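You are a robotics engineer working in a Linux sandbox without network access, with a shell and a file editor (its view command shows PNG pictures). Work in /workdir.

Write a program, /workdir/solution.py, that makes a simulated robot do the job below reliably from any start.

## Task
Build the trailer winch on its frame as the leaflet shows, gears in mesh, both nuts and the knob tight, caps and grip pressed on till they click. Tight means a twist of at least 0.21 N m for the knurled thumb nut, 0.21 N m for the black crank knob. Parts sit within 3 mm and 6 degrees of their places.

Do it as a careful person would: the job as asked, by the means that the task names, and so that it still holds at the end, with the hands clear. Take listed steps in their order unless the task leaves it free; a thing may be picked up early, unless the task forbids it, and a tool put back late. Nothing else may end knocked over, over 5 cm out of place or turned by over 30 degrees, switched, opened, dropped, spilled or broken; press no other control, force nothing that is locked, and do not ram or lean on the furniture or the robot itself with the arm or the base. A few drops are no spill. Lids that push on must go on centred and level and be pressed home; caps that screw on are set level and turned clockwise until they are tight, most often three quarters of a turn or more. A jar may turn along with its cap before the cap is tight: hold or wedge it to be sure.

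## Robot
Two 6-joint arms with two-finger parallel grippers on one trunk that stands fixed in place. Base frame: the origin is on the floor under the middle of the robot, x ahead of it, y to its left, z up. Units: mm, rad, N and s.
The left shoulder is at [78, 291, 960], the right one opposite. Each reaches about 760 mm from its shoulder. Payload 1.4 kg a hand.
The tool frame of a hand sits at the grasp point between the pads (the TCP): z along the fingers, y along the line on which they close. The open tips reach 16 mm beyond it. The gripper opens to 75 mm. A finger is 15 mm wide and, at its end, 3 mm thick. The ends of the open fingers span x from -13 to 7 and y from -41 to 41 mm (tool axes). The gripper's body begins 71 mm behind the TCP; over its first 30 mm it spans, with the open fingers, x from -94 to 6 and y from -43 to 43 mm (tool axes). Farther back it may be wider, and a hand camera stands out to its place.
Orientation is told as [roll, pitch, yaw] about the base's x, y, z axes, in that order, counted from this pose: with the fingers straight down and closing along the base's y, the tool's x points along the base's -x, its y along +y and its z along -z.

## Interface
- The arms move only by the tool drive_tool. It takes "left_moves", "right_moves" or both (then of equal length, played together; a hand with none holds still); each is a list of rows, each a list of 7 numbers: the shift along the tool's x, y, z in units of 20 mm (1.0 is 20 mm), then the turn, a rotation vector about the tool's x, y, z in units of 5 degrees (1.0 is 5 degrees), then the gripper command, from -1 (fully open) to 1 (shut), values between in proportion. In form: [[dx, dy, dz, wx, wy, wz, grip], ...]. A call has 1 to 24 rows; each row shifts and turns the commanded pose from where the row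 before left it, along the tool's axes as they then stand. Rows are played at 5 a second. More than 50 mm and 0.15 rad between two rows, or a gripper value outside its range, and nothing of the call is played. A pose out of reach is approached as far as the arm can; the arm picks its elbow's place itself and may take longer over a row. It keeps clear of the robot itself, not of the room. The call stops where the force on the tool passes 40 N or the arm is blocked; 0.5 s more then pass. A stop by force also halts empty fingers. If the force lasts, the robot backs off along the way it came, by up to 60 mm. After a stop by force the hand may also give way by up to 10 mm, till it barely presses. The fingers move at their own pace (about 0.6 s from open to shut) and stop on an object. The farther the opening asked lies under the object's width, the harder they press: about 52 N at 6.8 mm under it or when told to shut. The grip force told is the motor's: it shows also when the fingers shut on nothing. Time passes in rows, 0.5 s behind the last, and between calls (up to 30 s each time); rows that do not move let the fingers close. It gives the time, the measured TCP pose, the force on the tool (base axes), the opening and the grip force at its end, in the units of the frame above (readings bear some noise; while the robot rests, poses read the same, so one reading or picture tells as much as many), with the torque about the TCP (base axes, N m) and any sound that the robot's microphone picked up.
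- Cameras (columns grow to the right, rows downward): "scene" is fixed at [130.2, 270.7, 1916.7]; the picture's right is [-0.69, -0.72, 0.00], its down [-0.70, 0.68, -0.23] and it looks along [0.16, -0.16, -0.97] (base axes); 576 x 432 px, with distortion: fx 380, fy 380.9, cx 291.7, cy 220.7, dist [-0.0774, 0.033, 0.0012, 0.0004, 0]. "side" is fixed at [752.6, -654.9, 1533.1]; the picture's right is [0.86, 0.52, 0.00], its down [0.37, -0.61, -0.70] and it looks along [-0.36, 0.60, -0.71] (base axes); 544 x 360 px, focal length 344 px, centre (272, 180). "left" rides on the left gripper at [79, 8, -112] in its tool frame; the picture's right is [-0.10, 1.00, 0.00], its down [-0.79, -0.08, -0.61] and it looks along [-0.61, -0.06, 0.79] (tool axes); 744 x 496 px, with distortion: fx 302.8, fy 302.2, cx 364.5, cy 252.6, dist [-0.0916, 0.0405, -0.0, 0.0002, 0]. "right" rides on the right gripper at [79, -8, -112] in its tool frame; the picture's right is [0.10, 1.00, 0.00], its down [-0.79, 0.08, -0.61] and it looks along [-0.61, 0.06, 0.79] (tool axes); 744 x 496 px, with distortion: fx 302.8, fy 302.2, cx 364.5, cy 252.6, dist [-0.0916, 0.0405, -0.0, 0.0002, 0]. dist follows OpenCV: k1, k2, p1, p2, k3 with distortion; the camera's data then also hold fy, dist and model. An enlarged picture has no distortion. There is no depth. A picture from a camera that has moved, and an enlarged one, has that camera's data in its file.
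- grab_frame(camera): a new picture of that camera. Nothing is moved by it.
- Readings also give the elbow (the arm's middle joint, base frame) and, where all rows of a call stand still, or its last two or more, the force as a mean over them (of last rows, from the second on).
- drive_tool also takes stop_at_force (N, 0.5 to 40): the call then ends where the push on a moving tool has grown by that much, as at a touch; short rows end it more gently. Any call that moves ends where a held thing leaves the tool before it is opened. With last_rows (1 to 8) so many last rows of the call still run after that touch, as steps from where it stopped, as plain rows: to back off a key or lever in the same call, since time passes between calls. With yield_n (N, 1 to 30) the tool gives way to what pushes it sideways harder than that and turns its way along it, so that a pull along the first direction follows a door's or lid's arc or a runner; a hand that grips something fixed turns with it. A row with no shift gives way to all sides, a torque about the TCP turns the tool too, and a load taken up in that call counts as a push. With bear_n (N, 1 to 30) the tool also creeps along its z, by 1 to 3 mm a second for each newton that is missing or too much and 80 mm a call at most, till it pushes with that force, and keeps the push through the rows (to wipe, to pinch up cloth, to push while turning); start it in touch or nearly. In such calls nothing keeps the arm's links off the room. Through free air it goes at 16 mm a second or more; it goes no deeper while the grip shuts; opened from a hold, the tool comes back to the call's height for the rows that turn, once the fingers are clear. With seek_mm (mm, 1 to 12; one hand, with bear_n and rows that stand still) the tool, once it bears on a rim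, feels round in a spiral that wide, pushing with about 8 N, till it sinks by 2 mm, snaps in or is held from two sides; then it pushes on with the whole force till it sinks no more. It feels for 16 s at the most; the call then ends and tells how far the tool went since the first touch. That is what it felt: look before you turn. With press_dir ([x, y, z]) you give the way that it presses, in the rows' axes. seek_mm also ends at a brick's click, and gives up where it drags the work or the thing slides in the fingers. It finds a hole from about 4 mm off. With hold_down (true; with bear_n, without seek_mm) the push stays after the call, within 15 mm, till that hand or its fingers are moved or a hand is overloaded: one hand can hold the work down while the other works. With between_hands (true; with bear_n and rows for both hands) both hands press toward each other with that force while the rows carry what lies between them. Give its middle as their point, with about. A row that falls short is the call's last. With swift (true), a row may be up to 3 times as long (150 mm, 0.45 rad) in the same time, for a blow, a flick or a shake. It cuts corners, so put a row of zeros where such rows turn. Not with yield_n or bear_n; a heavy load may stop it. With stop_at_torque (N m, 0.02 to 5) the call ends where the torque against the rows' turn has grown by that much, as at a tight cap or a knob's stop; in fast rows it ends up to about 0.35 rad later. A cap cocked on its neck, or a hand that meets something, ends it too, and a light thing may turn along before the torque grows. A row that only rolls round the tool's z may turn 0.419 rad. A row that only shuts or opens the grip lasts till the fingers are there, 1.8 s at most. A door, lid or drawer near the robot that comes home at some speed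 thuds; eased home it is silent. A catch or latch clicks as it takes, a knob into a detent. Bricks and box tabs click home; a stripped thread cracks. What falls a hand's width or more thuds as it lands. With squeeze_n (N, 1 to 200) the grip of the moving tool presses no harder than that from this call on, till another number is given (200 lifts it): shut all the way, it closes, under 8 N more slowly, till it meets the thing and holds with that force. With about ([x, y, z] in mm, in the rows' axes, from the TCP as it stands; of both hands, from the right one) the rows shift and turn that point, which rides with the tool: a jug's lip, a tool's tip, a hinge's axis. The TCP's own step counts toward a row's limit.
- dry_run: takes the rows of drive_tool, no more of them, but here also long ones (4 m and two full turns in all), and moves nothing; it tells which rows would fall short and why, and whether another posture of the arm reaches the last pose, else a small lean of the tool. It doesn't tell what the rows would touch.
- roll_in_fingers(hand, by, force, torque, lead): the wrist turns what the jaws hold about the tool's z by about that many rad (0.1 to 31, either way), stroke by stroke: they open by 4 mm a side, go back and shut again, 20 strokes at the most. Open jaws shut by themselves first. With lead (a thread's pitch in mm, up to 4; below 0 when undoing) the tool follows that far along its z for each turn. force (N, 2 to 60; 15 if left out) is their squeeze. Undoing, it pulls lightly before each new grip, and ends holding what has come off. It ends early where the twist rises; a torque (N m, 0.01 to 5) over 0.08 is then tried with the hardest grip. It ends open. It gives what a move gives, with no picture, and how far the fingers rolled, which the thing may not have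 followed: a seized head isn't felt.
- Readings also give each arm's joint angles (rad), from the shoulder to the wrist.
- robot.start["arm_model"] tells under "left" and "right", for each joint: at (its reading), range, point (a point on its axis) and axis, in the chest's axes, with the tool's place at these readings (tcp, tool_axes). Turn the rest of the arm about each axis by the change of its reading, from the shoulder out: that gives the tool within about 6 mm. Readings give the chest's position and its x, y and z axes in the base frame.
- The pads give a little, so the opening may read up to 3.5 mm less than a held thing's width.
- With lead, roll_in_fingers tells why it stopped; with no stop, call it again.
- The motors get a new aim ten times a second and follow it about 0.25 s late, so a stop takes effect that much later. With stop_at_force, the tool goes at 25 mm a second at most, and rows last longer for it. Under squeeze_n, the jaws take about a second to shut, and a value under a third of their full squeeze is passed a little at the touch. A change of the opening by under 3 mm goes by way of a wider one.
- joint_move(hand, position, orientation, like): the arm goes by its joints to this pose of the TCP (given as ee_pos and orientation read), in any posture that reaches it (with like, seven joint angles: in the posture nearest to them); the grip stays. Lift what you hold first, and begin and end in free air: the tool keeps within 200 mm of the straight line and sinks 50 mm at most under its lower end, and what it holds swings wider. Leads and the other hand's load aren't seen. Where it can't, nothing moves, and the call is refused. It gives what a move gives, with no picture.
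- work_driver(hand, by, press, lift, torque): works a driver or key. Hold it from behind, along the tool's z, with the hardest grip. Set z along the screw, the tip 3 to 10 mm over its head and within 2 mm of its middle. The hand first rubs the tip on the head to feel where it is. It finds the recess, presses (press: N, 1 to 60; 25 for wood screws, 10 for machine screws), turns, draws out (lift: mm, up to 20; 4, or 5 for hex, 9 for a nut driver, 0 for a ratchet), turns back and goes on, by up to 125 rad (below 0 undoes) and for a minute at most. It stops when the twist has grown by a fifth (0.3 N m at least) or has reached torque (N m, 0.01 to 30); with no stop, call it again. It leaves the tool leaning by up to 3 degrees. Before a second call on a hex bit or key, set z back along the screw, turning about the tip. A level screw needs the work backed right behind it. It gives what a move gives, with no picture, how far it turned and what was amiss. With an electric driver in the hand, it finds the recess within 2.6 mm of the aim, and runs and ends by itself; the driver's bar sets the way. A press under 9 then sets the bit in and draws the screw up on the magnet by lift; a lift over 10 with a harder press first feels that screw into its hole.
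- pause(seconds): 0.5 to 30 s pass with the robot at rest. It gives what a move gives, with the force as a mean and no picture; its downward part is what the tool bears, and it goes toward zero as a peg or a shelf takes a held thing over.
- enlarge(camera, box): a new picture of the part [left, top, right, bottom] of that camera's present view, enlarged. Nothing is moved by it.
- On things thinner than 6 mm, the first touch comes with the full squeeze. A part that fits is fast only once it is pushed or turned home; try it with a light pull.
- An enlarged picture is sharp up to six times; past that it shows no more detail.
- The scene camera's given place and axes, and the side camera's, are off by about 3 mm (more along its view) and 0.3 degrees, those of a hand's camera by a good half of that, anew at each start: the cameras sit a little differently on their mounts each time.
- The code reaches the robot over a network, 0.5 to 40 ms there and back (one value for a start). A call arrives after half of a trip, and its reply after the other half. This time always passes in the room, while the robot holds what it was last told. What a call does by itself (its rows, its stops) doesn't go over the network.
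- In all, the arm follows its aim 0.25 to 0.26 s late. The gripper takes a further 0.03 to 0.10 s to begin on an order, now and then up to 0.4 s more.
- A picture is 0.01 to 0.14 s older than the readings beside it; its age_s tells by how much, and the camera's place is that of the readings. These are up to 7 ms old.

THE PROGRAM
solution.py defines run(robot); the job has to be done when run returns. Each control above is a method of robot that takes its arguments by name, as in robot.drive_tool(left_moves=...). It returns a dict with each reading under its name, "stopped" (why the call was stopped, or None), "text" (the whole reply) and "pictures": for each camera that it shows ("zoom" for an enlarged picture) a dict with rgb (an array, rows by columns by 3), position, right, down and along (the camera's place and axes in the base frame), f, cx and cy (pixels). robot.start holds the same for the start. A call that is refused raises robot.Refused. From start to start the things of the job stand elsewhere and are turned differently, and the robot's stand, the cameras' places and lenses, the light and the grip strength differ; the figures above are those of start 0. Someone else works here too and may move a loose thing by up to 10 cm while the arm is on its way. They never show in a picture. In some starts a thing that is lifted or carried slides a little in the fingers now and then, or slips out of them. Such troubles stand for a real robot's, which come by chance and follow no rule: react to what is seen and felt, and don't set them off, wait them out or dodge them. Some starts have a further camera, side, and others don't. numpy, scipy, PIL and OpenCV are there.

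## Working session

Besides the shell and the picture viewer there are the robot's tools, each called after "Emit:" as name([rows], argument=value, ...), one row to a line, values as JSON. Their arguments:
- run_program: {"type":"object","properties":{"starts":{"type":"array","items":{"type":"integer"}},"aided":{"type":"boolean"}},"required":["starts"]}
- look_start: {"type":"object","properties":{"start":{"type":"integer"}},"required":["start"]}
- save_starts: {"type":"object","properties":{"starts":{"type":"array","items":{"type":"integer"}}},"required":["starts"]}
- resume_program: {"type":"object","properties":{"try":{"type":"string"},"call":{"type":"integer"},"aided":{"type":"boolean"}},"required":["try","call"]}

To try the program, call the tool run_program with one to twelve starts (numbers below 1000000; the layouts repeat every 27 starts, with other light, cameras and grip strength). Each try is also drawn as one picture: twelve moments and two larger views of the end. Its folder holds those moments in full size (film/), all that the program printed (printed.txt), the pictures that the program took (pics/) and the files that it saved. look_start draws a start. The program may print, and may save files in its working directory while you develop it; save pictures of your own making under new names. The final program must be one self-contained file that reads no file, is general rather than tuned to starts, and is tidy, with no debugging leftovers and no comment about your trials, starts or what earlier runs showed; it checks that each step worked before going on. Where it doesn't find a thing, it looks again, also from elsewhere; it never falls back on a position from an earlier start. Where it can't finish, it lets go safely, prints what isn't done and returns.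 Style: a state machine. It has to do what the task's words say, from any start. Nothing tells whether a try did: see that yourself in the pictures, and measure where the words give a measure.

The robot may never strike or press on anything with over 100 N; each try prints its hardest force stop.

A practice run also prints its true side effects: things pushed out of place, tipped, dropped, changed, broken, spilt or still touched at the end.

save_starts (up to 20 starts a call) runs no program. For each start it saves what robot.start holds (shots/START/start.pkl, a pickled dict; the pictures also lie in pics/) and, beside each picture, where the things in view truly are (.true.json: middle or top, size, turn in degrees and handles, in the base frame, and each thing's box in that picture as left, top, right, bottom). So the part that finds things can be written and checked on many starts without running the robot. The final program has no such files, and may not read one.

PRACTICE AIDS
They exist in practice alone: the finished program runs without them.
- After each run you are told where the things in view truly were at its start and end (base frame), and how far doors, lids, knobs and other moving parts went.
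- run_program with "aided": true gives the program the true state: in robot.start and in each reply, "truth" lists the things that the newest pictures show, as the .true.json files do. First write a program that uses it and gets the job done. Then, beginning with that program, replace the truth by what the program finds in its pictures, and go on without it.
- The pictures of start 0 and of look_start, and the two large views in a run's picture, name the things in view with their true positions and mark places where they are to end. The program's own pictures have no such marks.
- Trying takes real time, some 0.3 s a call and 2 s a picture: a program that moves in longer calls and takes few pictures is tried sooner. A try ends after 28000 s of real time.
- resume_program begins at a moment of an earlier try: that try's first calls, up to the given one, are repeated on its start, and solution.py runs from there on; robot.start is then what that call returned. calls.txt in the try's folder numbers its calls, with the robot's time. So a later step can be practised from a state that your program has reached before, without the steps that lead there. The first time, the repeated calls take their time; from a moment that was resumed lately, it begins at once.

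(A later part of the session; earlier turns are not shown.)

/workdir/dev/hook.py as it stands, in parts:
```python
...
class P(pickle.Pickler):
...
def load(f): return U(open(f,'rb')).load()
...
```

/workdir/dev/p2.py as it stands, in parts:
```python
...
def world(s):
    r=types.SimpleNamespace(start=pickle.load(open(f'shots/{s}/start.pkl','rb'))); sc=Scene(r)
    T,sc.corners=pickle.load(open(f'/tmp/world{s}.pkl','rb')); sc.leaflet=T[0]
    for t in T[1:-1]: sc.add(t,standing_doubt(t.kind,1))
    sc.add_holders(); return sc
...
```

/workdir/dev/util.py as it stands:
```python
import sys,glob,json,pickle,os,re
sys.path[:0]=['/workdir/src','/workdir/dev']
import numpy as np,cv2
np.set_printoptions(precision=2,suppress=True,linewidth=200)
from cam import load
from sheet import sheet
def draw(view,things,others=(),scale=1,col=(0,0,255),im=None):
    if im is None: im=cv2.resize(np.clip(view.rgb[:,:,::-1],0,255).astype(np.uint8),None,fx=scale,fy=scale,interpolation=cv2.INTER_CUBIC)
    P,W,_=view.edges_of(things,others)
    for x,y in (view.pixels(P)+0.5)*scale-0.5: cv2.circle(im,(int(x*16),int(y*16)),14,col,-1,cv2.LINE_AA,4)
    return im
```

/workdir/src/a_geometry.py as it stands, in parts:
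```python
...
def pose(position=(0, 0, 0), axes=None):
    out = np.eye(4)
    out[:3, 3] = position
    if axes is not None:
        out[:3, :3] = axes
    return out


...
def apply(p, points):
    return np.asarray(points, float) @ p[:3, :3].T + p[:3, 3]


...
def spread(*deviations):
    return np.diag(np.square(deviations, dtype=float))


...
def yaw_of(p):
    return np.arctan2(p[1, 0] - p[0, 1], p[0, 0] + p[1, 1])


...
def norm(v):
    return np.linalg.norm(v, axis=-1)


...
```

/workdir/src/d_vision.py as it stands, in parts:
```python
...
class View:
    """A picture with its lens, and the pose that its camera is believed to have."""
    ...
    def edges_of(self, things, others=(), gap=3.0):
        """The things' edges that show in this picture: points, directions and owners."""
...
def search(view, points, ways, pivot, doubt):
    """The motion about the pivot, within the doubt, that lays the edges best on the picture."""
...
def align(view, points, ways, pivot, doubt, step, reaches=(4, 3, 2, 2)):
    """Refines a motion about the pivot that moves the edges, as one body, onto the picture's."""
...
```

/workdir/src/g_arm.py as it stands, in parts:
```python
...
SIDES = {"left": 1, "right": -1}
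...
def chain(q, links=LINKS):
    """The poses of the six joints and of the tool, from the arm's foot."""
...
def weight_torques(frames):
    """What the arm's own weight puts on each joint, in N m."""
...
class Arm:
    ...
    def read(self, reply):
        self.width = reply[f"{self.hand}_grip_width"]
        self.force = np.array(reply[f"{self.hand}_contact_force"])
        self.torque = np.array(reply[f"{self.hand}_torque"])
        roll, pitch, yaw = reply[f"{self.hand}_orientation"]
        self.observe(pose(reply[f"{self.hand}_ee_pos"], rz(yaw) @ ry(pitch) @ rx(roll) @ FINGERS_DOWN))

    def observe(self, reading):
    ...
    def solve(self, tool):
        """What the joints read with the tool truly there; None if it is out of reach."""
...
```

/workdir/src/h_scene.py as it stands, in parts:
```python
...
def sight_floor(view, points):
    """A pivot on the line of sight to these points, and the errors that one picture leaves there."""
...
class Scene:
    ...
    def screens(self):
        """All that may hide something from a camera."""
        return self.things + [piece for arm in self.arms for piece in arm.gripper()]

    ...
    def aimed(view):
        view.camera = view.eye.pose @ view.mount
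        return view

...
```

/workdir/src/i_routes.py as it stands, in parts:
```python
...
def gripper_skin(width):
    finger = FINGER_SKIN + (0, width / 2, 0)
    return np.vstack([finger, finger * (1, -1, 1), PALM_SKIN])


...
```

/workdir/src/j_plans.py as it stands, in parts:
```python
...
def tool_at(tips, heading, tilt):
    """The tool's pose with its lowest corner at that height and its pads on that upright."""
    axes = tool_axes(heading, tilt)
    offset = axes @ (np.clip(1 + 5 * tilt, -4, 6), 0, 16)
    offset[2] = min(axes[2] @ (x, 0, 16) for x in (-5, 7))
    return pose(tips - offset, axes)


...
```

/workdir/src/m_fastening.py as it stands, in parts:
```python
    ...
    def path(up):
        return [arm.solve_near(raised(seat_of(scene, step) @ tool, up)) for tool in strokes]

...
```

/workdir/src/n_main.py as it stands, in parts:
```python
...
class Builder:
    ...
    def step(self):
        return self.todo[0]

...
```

View /workdir/view/lost1.png

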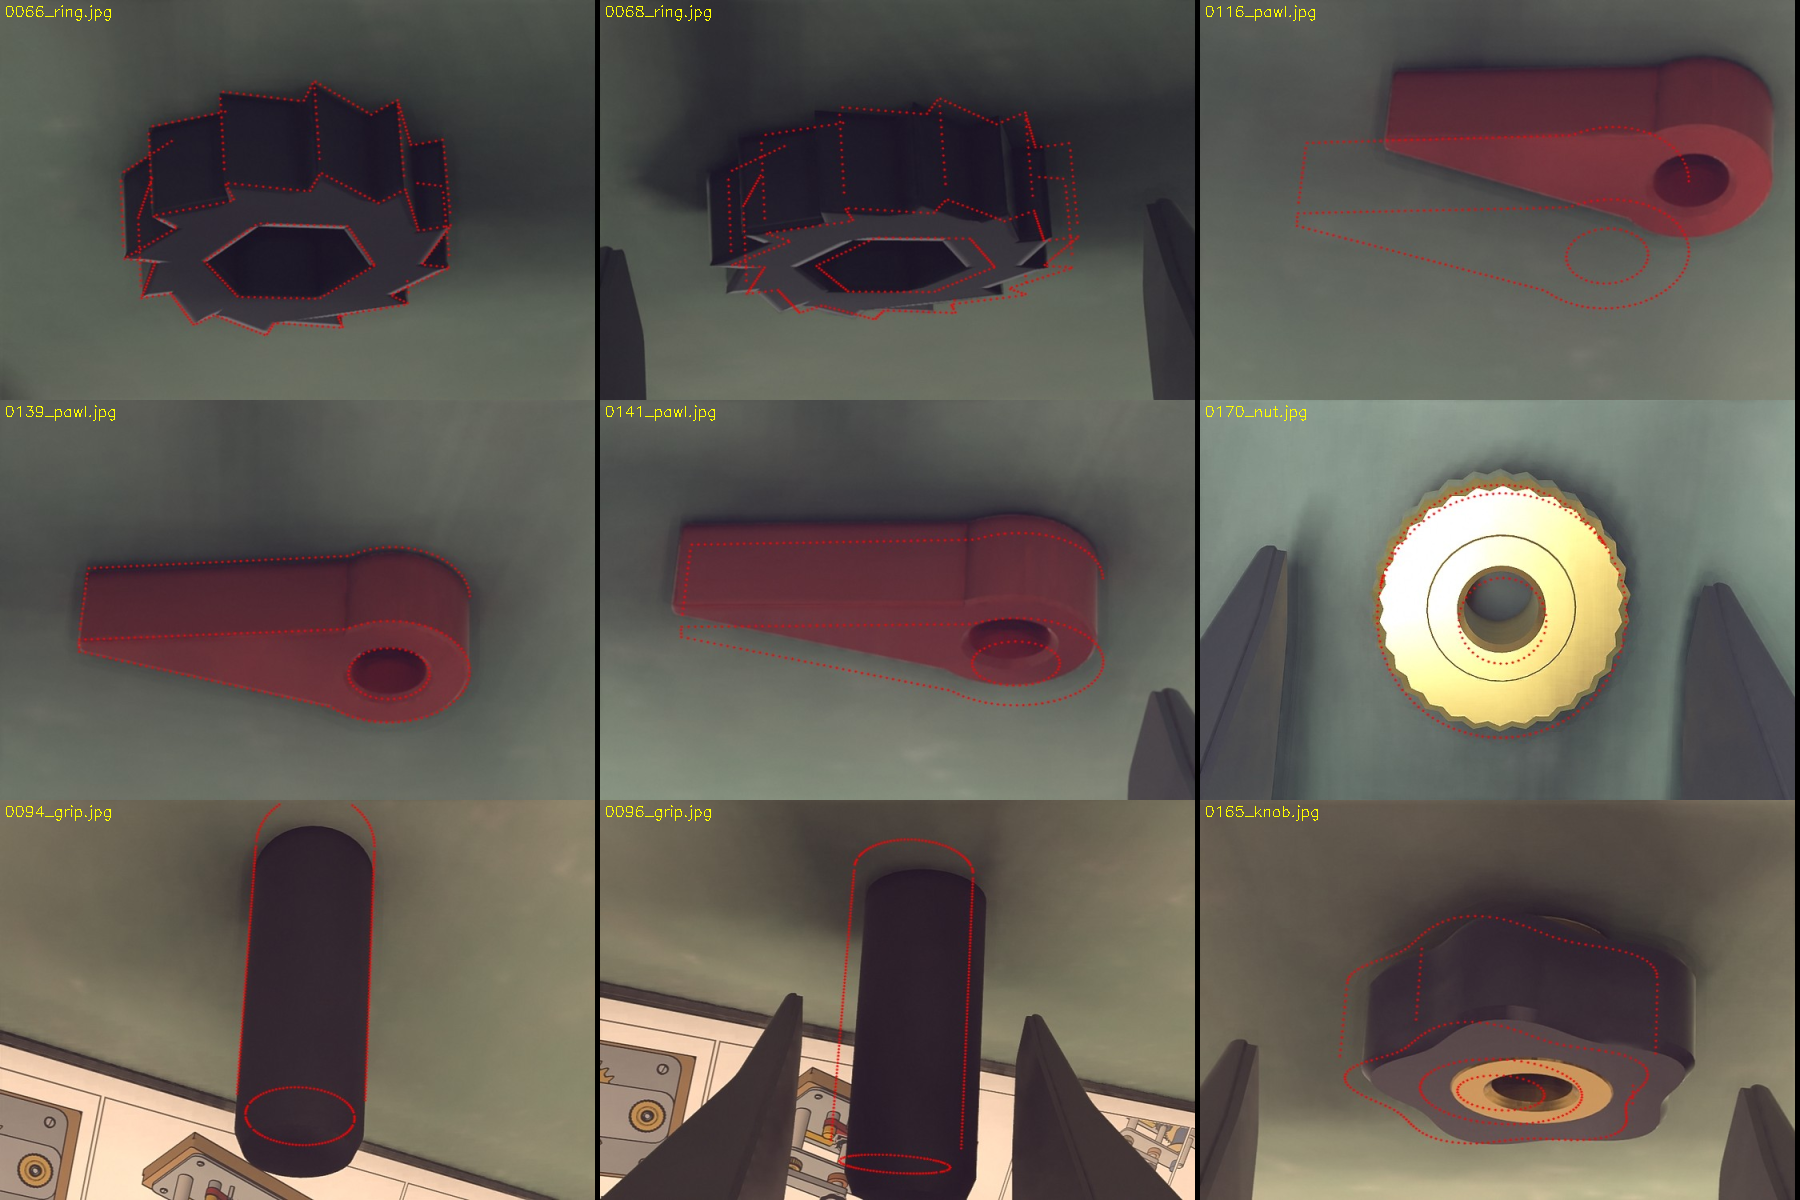

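```bash
cd /workdir && ls runs/019_start1/pics | head -5; ls runs/019_start1/pics | wc -l; cat runs/019_start1/pics/$(ls runs/019_start1/pics | grep json | sed -n 50p); python3 - <<'E'
import pickle,numpy as np
for s in (1,2,5):
    L=pickle.load(open(f'/workdir/runs/019_start{s}/log.pkl','rb'))
    for i in range(60,70):
        n,k,r=L[i]; print(i+1,n,list(r.keys())[:6] if n!='drive_tool' else (r['time_s'],r['left_ee_pos'],r['right_ee_pos']), r['text'][:100] if n!='drive_tool' else '')
    break
E
```

```text
000_left.json
000_left.png
000_right.json
000_right.png
000_scene.json
312
{"position": [514.6, -2.2, 1907.7], "right": [-0.2076, 0.9782, 0.0], "down": [0.9759, 0.2071, -0.0692], "along": [-0.0677, -0.0144, -0.9976], "f": 1847.7, "cx": -75.8, "cy": -251.5, "age_s": 0.11}61 drive_tool (97.3, [444.1, 103.4, 895.3], [470.6, -34.0, 843.5]) 
62 drive_tool (98.8, [443.8, 103.7, 895.6], [471.1, -33.2, 881.8]) 
63 enlarge ['stopped', 'text', '2.44 times; it has an f, cx and cy of its own', 'truth'] 2.44 times; it has an f, cx and cy of its own
64 enlarge ['stopped', 'text', '2.99 times; it has an f, cx and cy of its own', 'truth'] 2.99 times; it has an f, cx and cy of its own
65 drive_tool (105.2, [362.4, 476.6, 795.6], [471.5, -33.3, 882.7]) 
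66 enlarge ['stopped', 'text', '5.83 times; it has an f, cx and cy of its own', 'truth'] 5.83 times; it has an f, cx and cy of its own
67 drive_tool (107.2, [362.0, 474.9, 769.7], [471.5, -33.2, 882.9]) 
68 enlarge ['stopped', 'text', '5.93 times; it has an f, cx and cy of its own', 'truth'] 5.93 times; it has an f, cx and cy of its own
69 drive_tool (111.4, [76.4, 542.5, 1004.1], [471.6, -33.2, 883.3]) 
70 drive_tool (117.0, [76.3, 542.7, 1004.5], [209.4, -563.6, 1003.3]) 
```

```bash
cd /workdir && python3 - <<'E'
import pickle,numpy as np,glob,json,sys
sys.path[:0]=['src','dev']
from g_arm import *
np.set_printoptions(precision=2,suppress=True,linewidth=200)
for s in (1,):
    L=pickle.load(open(f'/workdir/runs/019_start{s}/log.pkl','rb'))
    J=sorted(f for f in glob.glob(f'runs/019_start{s}/pics/*.json') if 'true' not in f and '/000_' not in f)
    print(len(J),sum(n in('enlarge','grab_frame') for n,k,r in L),J[:3])
    J0={h:json.load(open(f'runs/019_start{s}/pics/000_{h}.json')) for h in SIDES}
    j=0;last=None
    for i,(n,k,r) in enumerate(L):
        if n=='drive_tool': last=r; lk=k; li=i
        if n in('enlarge','grab_frame'):
            d=json.load(open(J[j])); j+=1; h=k['camera']
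            if h in SIDES and h+'_moves' in lk and i-li<3:
                ro,p,y=last[h+'_orientation']; T=pose(last[h+'_ee_pos'],rz(y)@ry(p)@rx(ro)@FINGERS_DOWN)
                print(i+1,i-li,h,apply(inv(T),d['position']),d['age_s'],len(lk[h+'_moves']))
E
```

```text
152 152 ['runs/019_start1/pics/004_scene.json', 'runs/019_start1/pics/005_zoom.json', 'runs/019_start1/pics/006_zoom.json']
21 1 right [  78.36   -8.06 -113.2 ] 0.127 1
22 2 right [  78.36   -8.06 -113.2 ] 0.118 1
24 1 right [  78.08   -7.8  -113.43] 0.11 11
26 1 right [  78.21   -8.05 -113.57] 0.111 11
29 1 left [  79.46    7.85 -112.19] 0.112 1
30 2 left [  79.46    7.85 -112.19] 0.139 1
32 1 left [  78.99    8.09 -112.15] 0.13 10
34 1 left [  79.06    7.61 -112.42] 0.112 11
37 1 right [  78.33   -7.75 -113.29] 0.129 5
39 1 right [  77.94   -8.13 -113.28] 0.122 7
45 1 right [  78.14   -7.93 -113.73] 0.135 6
51 2 right [  78.17   -7.99 -113.38] 0.11 2
63 1 right [  78.32   -7.85 -113.47] 0.122 5
66 1 left [  78.97    8.39 -112.47] 0.114 15
68 1 left [  79.22    7.84 -112.32] 0.13 4
89 1 left [  79.19    7.94 -112.53] 0.134 15
91 1 left [  78.94    7.79 -112.17] 0.116 4
97 1 left [  79.1     7.68 -112.24] 0.122 6
104 2 left [  79.22    7.64 -112.2 ] 0.121 2
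112 1 left [  78.99    8.06 -112.41] 0.116 11
116 1 right [  77.99   -8.05 -113.28] 0.133 10
139 1 right [  78.52   -8.32 -113.12] 0.136 4
141 1 right [  78.25   -8.19 -112.95] 0.138 4
162 1 right [  78.37   -7.97 -113.46] 0.109 4
164 1 right [  78.51   -8.15 -113.4 ] 0.127 4
185 1 right [  78.07   -8.06 -113.36] 0.117 4
187 1 right [  78.51   -8.21 -113.63] 0.135 4
208 1 right [  78.22   -8.43 -113.39] 0.112 4
210 1 right [  78.06   -8.15 -113.15] 0.133 4
220 1 right [  78.31   -7.92 -113.31] 0.139 6
222 1 right [  78.23   -7.68 -113.56] 0.111 15
223 2 right [  78.23   -7.68 -113.56] 0.129 15
231 1 left [  79.21    7.67 -112.63] 0.122 23
233 1 left [  79.45    7.78 -112.15] 0.123 4
242 1 left [  78.82    7.85 -112.33] 0.117 6
248 2 left [  78.81    7.81 -112.43] 0.139 6
256 1 left [  79.11    7.94 -112.48] 0.141 8
259 1 right [  78.61   -7.78 -113.56] 0.11 19
261 1 right [  78.36   -7.74 -113.25] 0.113 3
269 1 right [  78.54   -7.51 -113.39] 0.135 6
276 2 right [  78.73   -7.5  -113.77] 0.139 6
287 1 right [  78.7    -7.38 -113.22] 0.118 7
291 1 right [  78.95   -8.13 -113.59] 0.124 9
```

```bash
cd /workdir && cat dev/t4.py dev/t1.py | cut -c1-220; python3 - <<'E'
import pickle
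L=pickle.load(open('/workdir/runs/019_start1/log.pkl','rb'))
print(L[115][2]['truth']); print(L[31][2]['truth'][:2])
E
```

```text
from util import *
from d_vision import *
import kin
from scipy.optimize import least_squares
D=pickle.load(open('dev/t3.pkl','rb'))
def tau(h,q):
    p,R,P,A=kin.fk(h,q,frames=True)
    ms=[(1.2,(P[1]+P[2])/2,1),(1.0,(P[2]+P[3])/2,2),(0.45,(P[3]+P[4])/2,3),(0.4,P[4]+R[:,2]*20,4),(0.6,P[4]+R[:,2]*80,5)]
    return np.array([sum(m*9.81e-3*np.cross(c-P[j],-UP)@A[j] for m,c,l in ms if l>=j) for j in range(6)])
for name,sg in [('off',[.1]*6+[1e-7]*4+[3]*3+[.004]*3+[8]*3+[1e-6]*2+[1e-4]*3),('grav',[.1]*6+[.01]*4+[3]*3+[.004]*3+[8]*3+[1e-6]*2+[1e-4]*3),('all',[.1]*6+[.01]*4+[3]*3+[.004]*3+[8]*3+[.01]*2+[3]*3)]:
  sg=np.array(sg); print(name)
  for (s,h),L in D.items():
    M=pose(np.mean([(inv(l[0])@l[1])[:3,3] for l in L],0),(inv(L[0][0])@L[0][1])[:3,:3]); M=M@nudge(np.mean([step_of(inv(M)@inv(l[0])@l[1]) for l in L],0))
    Q=[kin.ik(h,*(lambda T:(T[:3,3],T[:3,:3]))(l[1]@inv(M))) for l in L]; G=[tau(h,q) for q in Q]
    def res(y,raw=False):
        x=y*sg; o=[]
        for q,g,l in zip(Q,G,L):
            Ls=np.array(kin.L); Ls[[1,2,4]]+=x[21:24]
            T=pose(*kin.fk(h,q+x[:6]+np.r_[0,x[6:10],0]*g,Ls)); T=shifted(turned(T,(60,300*kin.SIDE[h],900),rot([*x[19:21],0])),x[16:19])
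            Tt=l[2]@inv(M@nudge(x[10:16])); o.append(np.r_[Tt[:3,3]-T[:3,3],rotvec(inv(T)@Tt)*200])
        return np.array(o) if raw else np.r_[np.ravel(o)/0.3,y]
    r=least_squares(res,np.zeros(len(sg)),loss='soft_l1',f_scale=2); x=r.x*sg; e=res(r.x,True)
    print(s,h[0],len(L),'rms',1.48*np.median(abs(e),0),'off',x[:6]/DEG,*(['c',x[6:10]*1000,'m',x[10:13],'b',x[16:19]] if name=='grav' else [x[19:21]/DEG,x[21:]] if name=='all' else []))
from util import *
from d_vision import *
import time
out={}
for s,(x,y) in {0:(470,135),1:(471,9),2:(415,14),3:(465,56)}.items():
    Z=sorted(glob.glob(f'runs/008_start{s}/pics/*zoom.png'))
    v=View(load(Z[0])); best=(0,)
    for yaw in np.arange(-110,-70,1.5)*DEG:
        fr=Thing('frame',upright(x,y,762,yaw)); P,W,_=v.edges_of([fr]); sh,sc=v.best_shift(P[::3],W[::3],50,2.0)
        if sc>best[0]: best=(sc,fr,sh)
    sc,fr,sh=best
    J=np.stack([v.pixels(fr.at+d)-v.pixels(fr.at) for d in np.eye(3)[:2]],1); fr.pose=shifted(fr.pose,[*np.linalg.solve(J,sh),0])
    P,W,_=v.edges_of([fr]); f=align(v,P,W,fr.pose,[5,5,.01,1e-4,1e-4,.05]); fr.pose=f.motion@fr.pose
    print(s,fr.at,yaw_of(fr.pose)/DEG,f.support)
    ims=[];L=[]
    for z in Z[16:]:
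        c=load(z)
        if not 380<c['f']<540: continue
        v=View(c); t=time.time()
        P,W,_=v.edges_of([fr])
        if len(P)<300: continue
        v.camera=inv(swing_search(v,P,W,7*DEG))@v.camera
        for re_ in ((14,10,8,6),(6,4,3,2,2)):
            P,W,_=v.edges_of([fr]); f=align(v,P,W,fr.pose,[10,10,10,.05,.05,.05],reaches=re_); v.camera=inv(f.motion)@v.camera
        d=step_of(inv(v.told)@v.camera)
        L.append((z,v.camera,f.support)); ims.append(draw(v,[fr]))
    print(np.array([l[2] for l in L]),time.time()-t)
    out[s]=(fr.pose,L)
    if s==2: sheet(ims[:6],'view/b.png',3,620)
pickle.dump(out,open('dev/t1.pkl','wb'))
[{'name': 'nylon thrust washer', 'centre': [352.0, 271.0, 760.0], 'size': [30.0, 32.0, 3.0], 'yaw': -95.0, 'tilt': 0, 'foot_top_z': [759.0, 762.0]}, {'name': 'nylon thrust washer', 'centre': [347.0, 215.0, 760.0], 'size': [30.0, 32.0, 3.0], 'yaw': -95.0, 'tilt': 0, 'foot_top_z': [759.0, 762.0]}, {'name': 'geared strap drum', 'centre': [343.0, 65.0, 765.0], 'size': [105.0, 105.0, 51.0], 'yaw': -62.0, 'tilt': 0, 'foot_top_z': [740.0, 791.0]}, {'name': 'drum cheek', 'centre': [681.0, 391.0, 746.0], 'size': [78.0, 80.0, 12.0], 'yaw': 65.0, 'tilt': 0, 'foot_top_z': [740.0, 752.0]}, {'name': 'pinion shaft', 'centre': [470.0, -23.0, 813.0], 'size': [28.0, 30.0, 130.0], 'yaw': -92.0, 'tilt': 0, 'foot_top_z': [748.0, 879.0]}, {'name': 'ratchet ring', 'centre': [470.0, -23.0, 780.0], 'size': [36.0, 36.0, 10.0], 'yaw': 88.0, 'tilt': 0, 'foot_top_z': [775.0, 785.0]}, {'name': 'red pawl', 'centre': [585.0, -145.0, 745.0], 'size': [44.0, 18.0, 10.0], 'yaw': 159.0, 'tilt': 0, 'foot_top_z': [740.0, 750.0]}, {'name': 'spacer tube', 'centre': [328.0, -44.0, 775.0], 'size': [18.0, 19.0, 70.0], 'yaw': -157.0, 'tilt': 0, 'foot_top_z': [740.0, 810.0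]}, {'name': 'spacer tube', 'centre': [558.0, -380.0, 775.0], 'size': [18.0, 19.0, 70.0], 'yaw': -124.0, 'tilt': 0, 'foot_top_z': [740.0, 810.0]}, {'name': 'upper side plate', 'centre': [453.0, 294.0, 756.0], 'size': [250.0, 48.0, 4.0], 'yaw': -80.0, 'tilt': 0, 'foot_top_z': [754.0, 758.0]}, {'name': 'bronze bush', 'centre': [358.0, 385.0, 746.0], 'size': [27.0, 27.0, 13.0], 'yaw': -43.0, 'tilt': 0, 'foot_top_z': [740.0, 753.0]}, {'name': 'winch crank', 'centre': [381.0, -380.0, 765.0], 'size': [138.0, 27.0, 50.0], 'yaw': 151.0, 'tilt': 0, 'foot_top_z': [740.0, 790.0]}, {'name': 'knurled thumb nut', 'centre': [446.0, -255.0, 747.0], 'size': [29.0, 29.0, 14.0], 'yaw': 63.0, 'tilt': 0, 'foot_top_z': [740.0, 754.0]}, {'name': 'knurled thumb nut', 'centre': [616.0, -388.0, 747.0], 'size': [29.0, 29.0, 14.0], 'yaw': -17.0, 'tilt': 0, 'foot_top_z': [740.0, 754.0]}, {'name': 'black crank knob', 'centre': [626.0, -233.0, 748.0], 'size': [32.0, 32.0, 16.0], 'yaw': 72.0, 'tilt': 0, 'foot_top_z': [740.0, 756.0]}, {'name': 'yellow pawl cap', 'centre': [385.0, -451.0, 746.0], 'size': [16.0, 16.0, 12.0], 'yaw': -26.0, 'tilt': 0, 'foot_top_z': [740.0, 752.0]}]
[{'name': 'nylon thrust washer', 'centre': [352.0, 271.0, 760.0], 'size': [30.0, 32.0, 3.0], 'yaw': -95.0, 'tilt': 0, 'foot_top_z': [759.0, 762.0]}, {'name': 'nylon thrust washer', 'centre': [347.0, 215.0, 760.0], 'size': [30.0, 32.0, 3.0], 'yaw': -95.0, 'tilt': 0, 'foot_top_z': [759.0, 762.0]}]
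```

```bash
cd /workdir && grep -h "REPLY" runs/01[5-9]_start*/notes.txt | cut -c1-330 | sed 's/^\[[0-9 ]*\] *//' | sort | uniq -c | sort -rn | head -30; sed -n '/^\[113 /,/^\[116 /p' runs/019_start1/notes.txt | cut -c1-170; python3 - <<'E'
import pickle
L=pickle.load(open('/workdir/runs/019_start1/log.pkl','rb'))
for i in (114,137,139):
    r=L[i][2]; print([l for l in r['text'].split('\n') if not l.startswith(('left','chest'))])
E
```

```text
      5 REPLY left hand out of reach, approached as far as the arm can: row 1 (row 1: the arm would meet the other arm; short by 11.0 mm and 0.017 rad)
      2 REPLY left hand out of reach, approached as far as the arm can: row 1 (row 1: the arm would meet the other arm; short by 4.0 mm and 0.017 rad)
      2 REPLY left hand out of reach, approached as far as the arm can: row 1 (row 1: the arm would meet the other arm; short by 20.0 mm and 0.017 rad)
      2 REPLY left hand out of reach, approached as far as the arm can: row 1 (row 1: the arm would meet the other arm; short by 10.0 mm and 0.017 rad)
      2 REPLY heard: snap
      1 REPLY stopped in row 19 (right hand): the held thing left the tool; the commanded pose is now the measured one
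      1 REPLY stopped in row 1 (right hand): the held thing left the tool; the commanded pose is now the measured one
      1 REPLY right hand out of reach, approached as far as the arm can: row 3 (row 3: the arm would meet the other arm; short by 7.0 mm and 0.035 rad)
      1 REPLY right hand out of reach, approached as far as the arm can: row 18 (row 18: the arm would meet the robot's body; short by 5.0 mm and 0.017 rad)
      1 REPLY right hand out of reach, approached as far as the arm can: row 12 (row 12: the arm would meet the other arm; short by 16.0 mm and 0.087 rad)
      1 REPLY right hand out of reach, approached as far as the arm can: row 1 (row 1: the arm would meet the other arm; short by 37.0 mm and 0.122 rad)
      1 REPLY right hand out of reach, approached as far as the arm can: row 1 (row 1: the arm can't take that pose from this posture; short by 8.0 mm and 0.017 rad)
      1 REPLY right hand out of reach, approached as far as the arm can: row 1 (row 1: joint 4 at its end (1 is at the shoulder); short by 39.0 mm and 0.087 rad)
      1 REPLY left hand out of reach, approached as far as the arm can: row 8 (row 8: the arm would meet the other arm; short by 3.0 mm and 0.0 rad)
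      1 REPLY left hand out of reach, approached as far as the arm can: row 7 (row 7: the arm would meet the other arm; short by 5.0 mm and 0.0 rad)
      1 REPLY left hand out of reach, approached as far as the arm can: row 4 (row 4: the arm would meet the other arm; short by 6.0 mm and 0.0 rad)
      1 REPLY left hand out of reach, approached as far as the arm can: row 4 (row 4: the arm would meet the other arm; short by 4.0 mm and 0.0 rad)
      1 REPLY left hand out of reach, approached as far as the arm can: row 4 (row 4: the arm would meet the other arm; short by 15.0 mm and 0.07 rad)
      1 REPLY left hand out of reach, approached as far as the arm can: row 4 (row 4: the arm would meet the other arm; short by 15.0 mm and 0.052 rad)
      1 REPLY left hand out of reach, approached as far as the arm can: row 23 (row 23: the arm would meet the robot's body; short by 40.0 mm and 0.105 rad)
      1 REPLY left hand out of reach, approached as far as the arm can: row 2 (row 2: the arm would meet the other arm; short by 6.0 mm and 0.017 rad)
      1 REPLY left hand out of reach, approached as far as the arm can: row 2 (row 2: the arm would meet the other arm; short by 4.0 mm and 0.017 rad)
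      1 REPLY left hand out of reach, approached as far as the arm can: row 1 (row 1: the arm would meet the robot's body; short by 21.0 mm and 0.0 rad)
      1 REPLY left hand out of reach, approached as far as the arm can: row 1 (row 1: the arm would meet the other arm; short by 8.0 mm and 0.052 rad)
      1 REPLY left hand out of reach, approached as far as the arm can: row 1 (row 1: the arm would meet the other arm; short by 8.0 mm and 0.017 rad)
      1 REPLY left hand out of reach, approached as far as the arm can: row 1 (row 1: the arm would meet the other arm; short by 7.0 mm and 0.017 rad)
      1 REPLY left hand out of reach, approached as far as the arm can: row 1 (row 1: the arm would meet the other arm; short by 6.0 mm and 0.0 rad)
      1 REPLY left hand out of reach, approached as far as the arm can: row 1 (row 1: the arm would meet the other arm; short by 4.0 mm and 0.0 rad)
      1 REPLY left hand out of reach, approached as far as the arm can: row 1 (row 1: the arm would meet the other arm; short by 25.0 mm and 0.087 rad)
      1 REPLY left hand out of reach, approached as far as the arm can: row 1 (row 1: the arm would meet the other arm; short by 23.0 mm and 0.035 rad)
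[113 170]    fit ['ring'] 354 sup 0.38 odd 4.8 [-0.31 -0.91  2.47  0.62 -0.15  0.13] 
[113 170]    fit ['ring'] 354 sup 0.37 odd 1.9 [-0.29 -0.91  3.05  0.61 -0.06  0.11] wide
[113 170]      TRUTH ring err [ 2.03 -0.83 -0.24] yaw -0.8 [470.0, -23.0, 780.0] [775.0, 785.0] lean 0.4
[113 170]   CHECK ring[np.True_, np.True_] [ 0.74 -0.21  0.21 -0.23  0.01 -0.46] [-0.7  0.1 -1.2] 43.7
[113 170] CHECKPOINT tick_off ring
[113 170] CHECKPOINT choose pawl
[113 170] CHECKPOINT fetch pawl
[113 170] plan pawl take 0.1 put 2.4 direct inf
[113 170]   -> right tilt 30 cost 5.3 False heading 69 90 [ 573.76 -141.89  740.  ] [ 340. -260.  740.]
[113 170]   route right [25.]
[113 170]   route left [15. 15. 15. 15. 21. 40.]
[113 170]   route left [15. 15. 15. 15. 21. 40.]
[113 170]   make way left 4 of 32
[116 184]    fit ['pawl'] 268 sup 0.03 odd 0.6 [-0.22  0.01 -0.01  0.04 -0.4   0.53] 
['time_s: 183.7', 'right_ee_pos: [589.2, -153.1, 800.2]', 'right_orientation: [0.105, -0.506, 1.072]', 'right_contact_force: [1.8, 0.2, 1.0]', 'right_torque: [0.02, 0.07, -0.04]', 'right_grip_width: 62.0', 'right_grip_force: 0.0', 'right_joint angles: [0.192, 1.185, 0.0, 0.712, 0.99, 1.117, -0.848]', 'right_elbow: [318.8, -248.7, 1056.7]', "right joints allow a turn about the tool's z of: [0.524, -1.222]"]
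['time_s: 215.9', 'right_ee_pos: [584.4, -151.6, 792.1]', 'right_orientation: [0.115, -0.497, 1.059]', 'right_contact_force: [2.3, -0.3, -0.1]', 'right_torque: [-0.01, 0.07, -0.06]', 'right_grip_width: 62.0', 'right_grip_force: 0.2', 'right_joint angles: [0.197, 1.173, 0.0, 0.768, 0.953, 1.121, -0.834]', 'right_elbow: [318.7, -247.6, 1063.5]', "right joints allow a turn about the tool's z of: [0.698, -1.222]"]
['time_s: 217.6', 'right_ee_pos: [588.2, -153.3, 767.4]', 'right_orientation: [0.115, -0.497, 1.075]', 'right_contact_force: [-5.1, -0.3, 1.4]', 'right_torque: [-0.04, 0.01, -0.04]', 'right_grip_width: 62.0', 'right_grip_force: 0.0', 'right_joint angles: [0.192, 1.237, 0.0, 0.735, 0.93, 1.115, -0.857]', 'right_elbow: [324.9, -247.3, 1046.8]', "right joints allow a turn about the tool's z of: [0.524, -1.047]"]
```

```bash
cd /workdir && cat > dev/rp.py <<'E'
"""Replay helpers: pictures of a run by call number."""
import sys; sys.path[:0]=['/workdir/src','/workdir/dev']
import pickle,glob,json,hook,a_geometry
a_geometry.note=lambda *a:None; a_geometry.show=lambda *a:None
from n_main import *
from PIL import Image
class Run:
    def __init__(s,name,first=0):
        s.dir='/workdir/runs/'+name; s.L=pickle.load(open(s.dir+'/log.pkl','rb')); s.first=first
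        J=sorted((f for f in glob.glob(s.dir+'/pics/*.json') if 'true' not in f and '/000_' not in f),key=lambda f:int(f.split('/')[-1].split('_')[0]))
        s.files=dict(zip([i+1+first for i,(n,k,r) in enumerate(s.L) if n in('enlarge','grab_frame')],J))
    def call(s,c): return s.L[c-1-s.first]
    def pic(s,c):
        d=json.load(open(s.files[c])); d['rgb']=np.array(Image.open(s.files[c][:-4]+'png').convert('RGB')); return d
    def state(s,c): return hook.load(s.dir+'/ck/%04d.pkl'%c)[0]
    def view(s,scene,c):
        arm=scene.arms[s.call(c)[1]['camera']=='right']; v=View(s.pic(c)); arm.observe(v.camera@inv(arm.mount)); v.eye,v.mount=arm.eye,arm.mount
        for k in range(c,s.first,-1):
            if 'left_ee_pos' in s.call(k)[2]: arm.width=s.call(k)[2][arm.hand+'_grip_width']; arm.partner.read(s.call(k)[2]); break
        v.screens=[t for t in scene.screens() if t.kind!='palm' or norm(t.at-arm.at)>1]; return arm,scene.aimed(v)
E
cat > dev/r1.py <<'E'
from rp import *
r=Run('019_start1'); b=r.state(113); sc=b.scene; th=sc.one('pawl')
for c in (116,139,141,162,164,185,187,208,210):
    arm,v=r.view(sc,c); P,W,_=v.edges_of([th],v.screens); pv,fl=sight_floor(v,P); D=spread(7,7,7,.02,.02,.02)
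    f=align(v,P,W,pv,D,search(v,P,W,pv,D)); print(c,arm.q,'%.2f'%f.support,f.step*(1,1,1,57,57,57),pv[:3,:3]@f.step[:3],weight_torques(chain(arm.q)),arm.errors[REST][:3])
print(arm.errors)
E
cd dev && python3 r1.py
```

```text
116 [ 0.19  1.18  0.71  0.99  0.45 -0.85] 0.36 [ 9.63 -7.63  5.6   0.67  1.08  0.6 ] [-9.19  1.04 -9.84] [ 0.   12.47  5.16  0.35 -0.23 -0.  ] [ 0. -0. -0.]
139 [ 0.2   1.17  0.77  0.95  0.45 -0.83] 0.34 [-1.49  1.61  3.42 -0.22  0.36 -0.63] [ 2.39  3.17 -0.86] [ 0.   12.41  5.13  0.34 -0.23  0.  ] [ 0. -0. -0.]
141 [ 0.19  1.24  0.74  0.93  0.46 -0.86] 0.31 [-1.97 -1.02  4.98 -0.82  0.48 -0.43] [ 2.85  3.15 -3.43] [ 0.   12.55  5.09  0.33 -0.23 -0.  ] [ 0. -0. -0.]
162 [ 0.2   1.17  0.77  0.96  0.45 -0.84] 0.33 [-0.46  1.42  5.33 -0.71  0.67 -0.62] [ 1.84  4.71 -2.25] [ 0.   12.4   5.11  0.33 -0.23  0.  ] [ 0. -0. -0.]
164 [ 0.19  1.24  0.75  0.92  0.45 -0.85] 0.27 [-2.21 -0.51  4.27 -0.77  0.39 -0.28] [ 3.03  2.78 -2.54] [ 0.   12.53  5.07  0.32 -0.23  0.  ] [ 0. -0. -0.]
185 [ 0.2   1.19  0.73  0.99  0.45 -0.83] 0.33 [-1.19  1.84  5.57 -0.69  0.51 -0.64] [ 2.71  4.92 -2.09] [ 0.   12.44  5.1   0.31 -0.23  0.  ] [ 0. -0. -0.]
187 [ 0.19  1.25  0.73  0.95  0.45 -0.85] 0.27 [-2.35 -0.21  5.13 -0.78  0.11 -0.26] [ 3.46  3.56 -2.7 ] [ 0.   12.55  5.05  0.29 -0.23 -0.  ] [ 0. -0. -0.]
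208 [ 0.2   1.18  0.75  0.97  0.45 -0.84] 0.33 [-0.97  1.32  5.19 -0.72  0.54 -0.6 ] [ 2.25  4.44 -2.2 ] [ 0.   12.43  5.12  0.33 -0.23  0.  ] [ 0. -0. -0.]
210 [ 0.19  1.23  0.75  0.92  0.45 -0.85] 0.29 [-1.9  -0.16  3.59 -0.49  0.2  -0.15] [ 2.63  2.43 -1.93] [ 0.   12.52  5.07  0.32 -0.23  0.  ] [ 0. -0. -0.]
[  0.    -0.01   0.    -0.08  -0.01  -0.1    0.    -0.     0.01   0.02 -17.33   4.21   4.32  -0.     0.    -0.99  -0.91   0.06   0.    -0.    -0.     0.     0.    -0.  ]
```

```bash
cd /workdir && cat dev/p2.py dev/shp.py | cut -c1-200 | head -50; python3 - <<'E'
import json,glob,numpy as np
rows=[]
for s in range(40):
    T={}
    for f in glob.glob(f'/workdir/shots/{s}/pics/*.true.json')+glob.glob(f'/workdir/shots/{s}/*.true.json'):
        d=json.load(open(f)); d=d['things'] if isinstance(d,dict) else d
        for t in d:
            c=t.get('centre') or t.get('middle') or t.get('top'); T[(t['name'],tuple(c))]=t
    out=[]
    for (n,c),t in T.items():
        d=min(np.hypot(c[0]-60,c[1]-y) for y in (300,-300))
        if d>660: out.append('%s %d(%d,%d)'%(n.split()[-1],d,c[0],c[1]))
    print(s,len(T),out)
E
```

```text
import sys; sys.path[:0]=['/workdir/src','/workdir/dev']
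import hook,pickle,time,a_geometry,types
a_geometry.note=lambda *a:0
from n_main import *
def world(s):
    r=types.SimpleNamespace(start=pickle.load(open(f'shots/{s}/start.pkl','rb'))); sc=Scene(r)
    T,sc.corners=pickle.load(open(f'/tmp/world{s}.pkl','rb')); sc.leaflet=T[0]
    for t in T[1:-1]: sc.add(t,standing_doubt(t.kind,1))
    sc.add_holders(); return sc
if __name__=='__main__':
  for s in sys.argv[1:]:
    sc=world(s); done=[]; out=[]; t0=time.time()
    for st in STEPS:
        th=min((t for t in sc.all(st.kind) if t not in done),key=lambda t:norm(t.at-seat_of(sc,st)[:3,3])); done.append(th); o=st.kind
        for k in range(3):
            m=plan_step(sc,st,th); o+=' %s%.0f/%.1f'%(m.grasp.arm.hand[0],m.grasp.tilt/DEG,m.cost)
            if m.final: o+=' d%.0f'%drop_height(m.target@m.grasp.tool,m.grasp.width,neighbours(sc,m.target[:3,3],th),st.depth)[0]
            if m.cost==np.inf: o+=str(th.at[:2].round())
            th.carrier=None; th.local=m.target
            if m.final: break
        if st.fix=='screw': o+=' S'+str([(len(r)*8-8,round(180-lean_of(r[0])/DEG)) if (r:=plan_strokes(sc,a,st,th)) else 0 for a in sc.arms])
        if st.fix=='press': a,t=plan_press(sc,th); o+=' P%s%.0f'%(a.hand[0],180-lean_of(t)/DEG)
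        out.append(o)
    print(s,'frame',sc.one('frame').at[:2].round(),round(yaw_of(sc.one('frame').pose)/DEG),'%.0fs'%(time.time()-t0),' | '.join(out),flush=True)
from util import *
from d_vision import *
def ns(k): return type('P',(),k)
def gear(n,tip,root,wt,wm,wr,ph):
    mid=(tip+root)/2
    return toothed(n,[(-wr,root),(-wm,mid),(-wt,tip),(wt,tip),(wm,mid),(wr,root)],ph)
def lobed(r,d,p): a=np.arange(0,360,3)*DEG; return polar(r-d*(0.5-0.5*np.cos(5*(a-90*DEG)))**p,a)
def pawl_outline(g):
    a=np.arcsin(g.w/g.r); return np.vstack([polar(g.r,np.linspace(a-np.pi,np.pi-a,60)),[(-g.l,g.t),(-g.l,-g.t)]])
def crank_outline(g):
    o=rounded(g.x1-g.x0,2*g.w0,g.rr,((g.x1+g.x0)/2,0)); o[:,1]-=np.sign(o[:,1])*(o[:,0]>50)*(g.w0-g.w1); return o
def knob(g):
    s=Shape().rod(g.s,0,g.z).rim(lobed(g.r,g.d,g.p),g.z,-1).rim(lobed(g.e,g.d,g.p),g.h).core(g.e-g.d,g.z,g.h).rim(circle(g.ins),g.h).rim(circle(g.hole),g.h)
    for at in polar(g.r-6,np.arange(18,360,72)*DEG): s.flank(6,g.z,g.h-1,at).core(6,g.z,g.h-1,at)
    return s
DEF={
'washer':(dict(r=16,h=3,hole=6.8),lambda g:Shape().rod(g.r,0,g.h).rim(circle(g.hole),g.h)),
'drum':(dict(tip=52.5,root=46.9,wt=.08,wm=.2,wr=.3,g0=0,g1=8,r=27,h=51,ring=10.7,hole=7.1),lambda g:Shape().prism(gear(40,g.tip,g.root,g.wt,g.wm,g.wr,0),g.g0,g.g1).core(g.root,0,g.g1).rod(g.r,g.g1,g.h
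'cheek':(dict(r=40,t=2,hub=13,h=12,hole=6.8),lambda g:Shape().rod(g.r,0,g.t).rod(g.hub,g.t,g.h).rim(circle(g.hole),g.h)),
'shaft':(dict(tip=15,root=9.4,wt=.06,wm=.2,wr=.26,p0=16,p1=26,af=15,x1=37,r=7,s1=110,af2=10,x2=119,tr=3.8,h=130,e=2.5),lambda g:Shape().prism(gear(10,g.tip,g.root,g.wt,g.wm,g.wr,90*DEG),g.p0,g.p1).cor
'ring':(dict(tip=18,root=14.5,k=0.05,h=10,af=16),lambda g:Shape().prism(toothed(12,[(0,g.tip),(g.k,g.root)]),0,g.h).core(g.root,0,g.h).rim(hexagon(g.af),g.h)),
'pawl':(dict(r=9,w=7,l=35,t=.7,h=10,hole=4.7),lambda g:Shape().prism(pawl_outline(g),0,g.h).core(g.r,0,g.h).rim(circle(g.hole),g.h)),
'tube':(dict(r=9.5,h=70,hole=4.7),lambda g:Shape().rod(g.r,0,g.h).rim(circle(g.hole),g.h)),
'plate':(dict(l=250,w=48,rr=12,h=4,h1=4.5,h2=6.5,h3=10),lambda g:Shape().slab(g.l,g.w,g.rr,0,g.h).rim(circle(g.h1,(105,0)),g.h).rim(circle(g.h1,(-105,0)),g.h).rim(circle(g.h2,(-30,0)),g.h).rim(circle(
'bush':(dict(r=13.5,s=9.5,z=3.5,h=13,hole=7.3),lambda g:Shape().rod(g.s,0,g.z).rod(g.r,g.z,g.h).rim(circle(g.hole),g.h)),
'crank':(dict(x0=-13,x1=125,w0=13.3,w1=10,rr=6,t=10,af=11,px=115,pr=5,h=50,e=4),lambda g:Shape().prism(crank_outline(g),0,g.t).box((-11,-9,0),(123,9,g.t)).rim(hexagon(g.af),g.t).pin(g.pr,g.t,g.h,g.e,1
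0 16 []
1 16 []
2 16 []
3 16 []
4 16 ['pawl 660(713,-199)']
5 16 ['tube 664(722,-247)']
6 16 []
7 16 []
8 16 ['cheek 670(680,554)']
9 16 ['nut 697(714,-58)']
10 16 []
11 16 []
12 16 ['ring 682(660,626)']
13 16 []
14 16 ['ring 693(727,489)']
15 16 []
16 16 []
17 16 []
18 16 ['crank 749(785,-110)', 'knob 708(765,-232)']
19 16 ['bush 698(731,493)', 'nut 683(715,-103)']
20 16 []
21 16 []
22 16 []
23 16 []
24 16 []
25 16 ['cheek 682(728,442)', 'tube 672(681,43)']
26 16 ['shaft 663(690,92)', 'cap 664(659,-12)']
27 16 []
28 16 []
29 16 []
30 16 []
31 16 ['pawl 660(713,-199)']
32 16 ['tube 664(722,-247)']
33 16 []
34 16 []
35 16 ['cheek 670(680,554)']
36 16 ['nut 697(714,-58)']
37 16 []
38 16 []
39 16 ['ring 682(660,626)']
```

```bash
cd /workdir && sed -i 's#/tmp/world#/workdir/dev/worlds/world#; s#f.shots/#f'"'"'/workdir/shots/#' dev/p2.py && cat > dev/r2.py <<'E'
from rp import *
from p2 import world
for s in (0,1,2,5):
    r=Run(f'019_start{s}'); c=max(int(f[-8:-4]) for f in glob.glob(r.dir+'/ck/*.pkl')); b=r.state(c)
    for a in b.scene.arms: print(s,a.hand,a.errors[OFFSETS]/DEG,a.errors[BENDING]*1e3,a.errors[FOOT]*(1,1,1,57,57),a.errors[LENGTHS])
sc=world(9); a=sc.arms[1]
for tips in (2,3,35):
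  for t in (40,45,48,50,52,54,60,65,70):
    T=[tool_at((60+d,-300,740+tips),0,t*DEG) for d in range(600,800)]
    ok=[d for d,x in zip(range(600,800),T) if a.solve(x) is not None]; P=apply(T[0],gripper_skin(40))
    print(tips,t,max(ok) if ok else None,'palm z %.0f'%(P[-len(PALM_SKIN):,2].min()-740),end=' | ')
  print()
for s in (8,9,12,14,18,19,25):
    sc=world(s)
    for th in sc.things:
        if th.kind in HOLDS:
            d=[norm((th.at-a.foot[:3,3])[:2]) for a in sc.arms]; lf=apply(inv(sc.leaflet.pose),th.at)
            if min(d)>660 or th.kind=='crank' or (lf[1]>-45 and abs(lf[0])<240):
                print(s,th.kind,th.at[:2].round(),np.round(d),'leaf',lf[:2].round(),*(('pin',np.round([norm((apply(th.pose,(115,0,0))-a.foot[:3,3])[:2]) for a in sc.arms]),'yaw',round(yaw_of(th.pose)/DEG)) if th.kind=='crank' else ()))
E
cd dev && python3 r2.py; cd .. && python3 dev/t4.py 2>&1 | sed -n '/grav/,/all/p' | cut -c1-230
```

```text
0 left [ 0.13 -0.37  0.57 -0.81  0.05 -0.16] [ 0.97  0.8  10.09 12.78] [-1.    0.43  1.16 -0.02 -0.82] [-1.09  0.51 -0.43]
0 right [-0.21 -0.41  0.79  2.23  0.61 -1.51] [ 1.03  1.18  7.75 24.09] [13.87  3.39 -0.82 -0.15 -0.95] [-0.61 -0.77  0.34]
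1 left [-0.42 -0.    0.88  2.36 -0.15 -0.41] [ 1.14 -0.04  7.63 26.63] [16.21  0.35 -0.5  -0.12 -1.05] [-1.28 -0.34 -0.13]
1 right [-0.04 -0.21  0.17 -4.81 -0.08 -5.53] [ 1.   -0.75  8.58 20.75] [-17.75   4.01   5.5   -0.41   0.04] [-1.8  -1.03 -0.74]
2 left [ 0.01 -0.48  0.25 -3.84 -0.42 -1.89] [ 1.27 -0.62  8.29 20.77] [-20.43   6.28   3.12   0.11  -0.39] [-1.17 -0.44  0.04]
2 right [-0.59 -0.11  0.8   1.19  2.7   2.37] [ 1.66 -1.76  9.93 23.15] [-1.24 -0.55 -4.07 -0.23 -1.26] [ 2.38 -1.02 -0.37]
5 left [-0.46 -0.58 -0.16 -1.98  1.14 -1.92] [ 1.34 -0.22  7.4  14.73] [-21.04   3.29  -1.49  -0.26  -0.64] [-1.72 -0.07 -0.02]
5 right [ 0.48 -0.03 -0.64  2.91 -1.77 -1.09] [ 1.51  2.17 12.16 18.5 ] [ 2.11  5.26 -4.41  0.48 -1.01] [-0.69 -1.85 -1.14]
2 40 663 palm z 32 | 2 45 682 palm z 18 | 2 48 693 palm z 10 | 2 50 700 palm z 5 | 2 52 707 palm z -1 | 2 54 713 palm z -6 | 2 60 730 palm z -22 | 2 65 743 palm z -35 | 2 70 753 palm z -48 | 
3 40 663 palm z 33 | 3 45 682 palm z 19 | 3 48 693 palm z 11 | 3 50 700 palm z 6 | 3 52 707 palm z 0 | 3 54 713 palm z -5 | 3 60 730 palm z -21 | 3 65 743 palm z -34 | 3 70 753 palm z -47 | 
35 40 661 palm z 65 | 35 45 681 palm z 51 | 35 48 692 palm z 43 | 35 50 700 palm z 38 | 35 52 707 palm z 32 | 35 54 714 palm z 27 | 35 60 732 palm z 11 | 35 65 746 palm z -2 | 35 70 757 palm z -15 | 
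8 cheek [677. 545.] [ 664. 1047.] leaf [-468.   43.]
8 crank [618.  83.] [599. 677.] leaf [-18. -80.] pin [658. 629.] yaw -85
9 nut [718. -60.] [750. 700.] leaf [249. -49.]
9 crank [617.  71.] [602. 669.] leaf [  99. -119.] pin [650. 608.] yaw -92
12 crank [629. 152.] [588. 727.] leaf [  67. -100.] pin [559. 795.] yaw 95
12 ring [660. 622.] [ 681. 1100.] leaf [-403.  -68.]
14 crank [678. 188.] [628. 787.] leaf [-140.  -68.] pin [596. 680.] yaw -122
14 ring [729. 503.] [ 699. 1045.] leaf [-450.   11.]
18 knob [ 763. -231.] [881. 706.] leaf [414. -76.]
18 crank [ 836. -132.] [888. 794.] leaf [335.  18.] pin [773. 704.] yaw 156
19 bush [724. 496.] [ 693. 1037.] leaf [-325.   21.]
19 nut [710. -98.] [762. 681.] leaf [268.  42.]
19 crank [318. -54.] [438. 356.] leaf [ 249. -352.] pin [541. 414.] yaw -24
25 cheek [730. 445.] [ 686. 1002.] leaf [-338.   12.]
25 tube [685.  46.] [674. 714.] leaf [ 60. -40.]
25 crank [ 596. -156.] [704. 555.] leaf [ 261. -132.] pin [782. 535.] yaw -91
grav
0 l 22 rms [0.3  0.49 0.42 0.58 0.4  0.35] off [ 0.04 -0.32  0.68 -0.38  0.52 -0.18] c [ 0.71 -2.48  5.63  3.12] m [-2.53  1.76 -3.12] b [-2.22 -0.07 -1.04]
0 r 23 rms [0.43 0.67 0.57 0.3  0.32 0.43] off [ 0.08 -1.27  0.34  3.44 -0.29 -1.65] c [ 1.62 -1.2   8.29 14.48] m [ 2.42  0.69 -1.24] b [12.94  2.95 -9.58]
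1 l 25 rms [0.55 0.48 0.65 0.5  0.37 0.49] off [-0.15 -0.48 -1.54  3.25  0.27 -0.13] c [0.84 4.56 4.73 6.96] m [-1.12  1.33 -0.64] b [13.17 -1.03 -6.66]
1 r 13 rms [0.4  0.69 0.38 0.14 0.24 0.21] off [-0.04 -0.32  0.56 -4.83 -0.17 -5.84] c [ 1.24 -1.84 10.66 12.29] m [ 1.59 -0.7   0.  ] b [-18.96   3.74   2.03]
2 l 23 rms [0.34 0.36 0.58 0.37 0.36 0.2 ] off [ 0.02 -0.97 -0.13 -3.52  0.04 -1.8 ] c [1.15 0.06 6.2  7.33] m [-0.85 -0.13 -3.14] b [-21.52   6.28  -2.52]
2 r 22 rms [0.35 0.54 1.09 0.55 0.56 0.66] off [-0.57 -0.85  0.87  1.48  1.9   2.14] c [ 1.2  -2.31  9.13 23.27] m [ 0.22 -0.54 -3.01] b [-0.69  1.59 -6.34]
3 l 25 rms [0.51 0.68 0.63 0.59 0.39 0.37] off [-0.72 -0.87  0.41  2.53  2.5   0.53] c [ 1.2  -2.48 12.67 -3.18] m [ 0.17 -0.63 -1.89] b [ 6.2  -3.67 -6.03]
3 r 18 rms [0.39 0.5  0.32 0.25 0.18 0.17] off [ 0.04 -0.41 -0.6  -4.94  0.09  2.6 ] c [ 0.79 -1.85  7.31 14.84] m [ 2.06  0.2  -2.35] b [-31.09  -5.36  -4.57]
all
```

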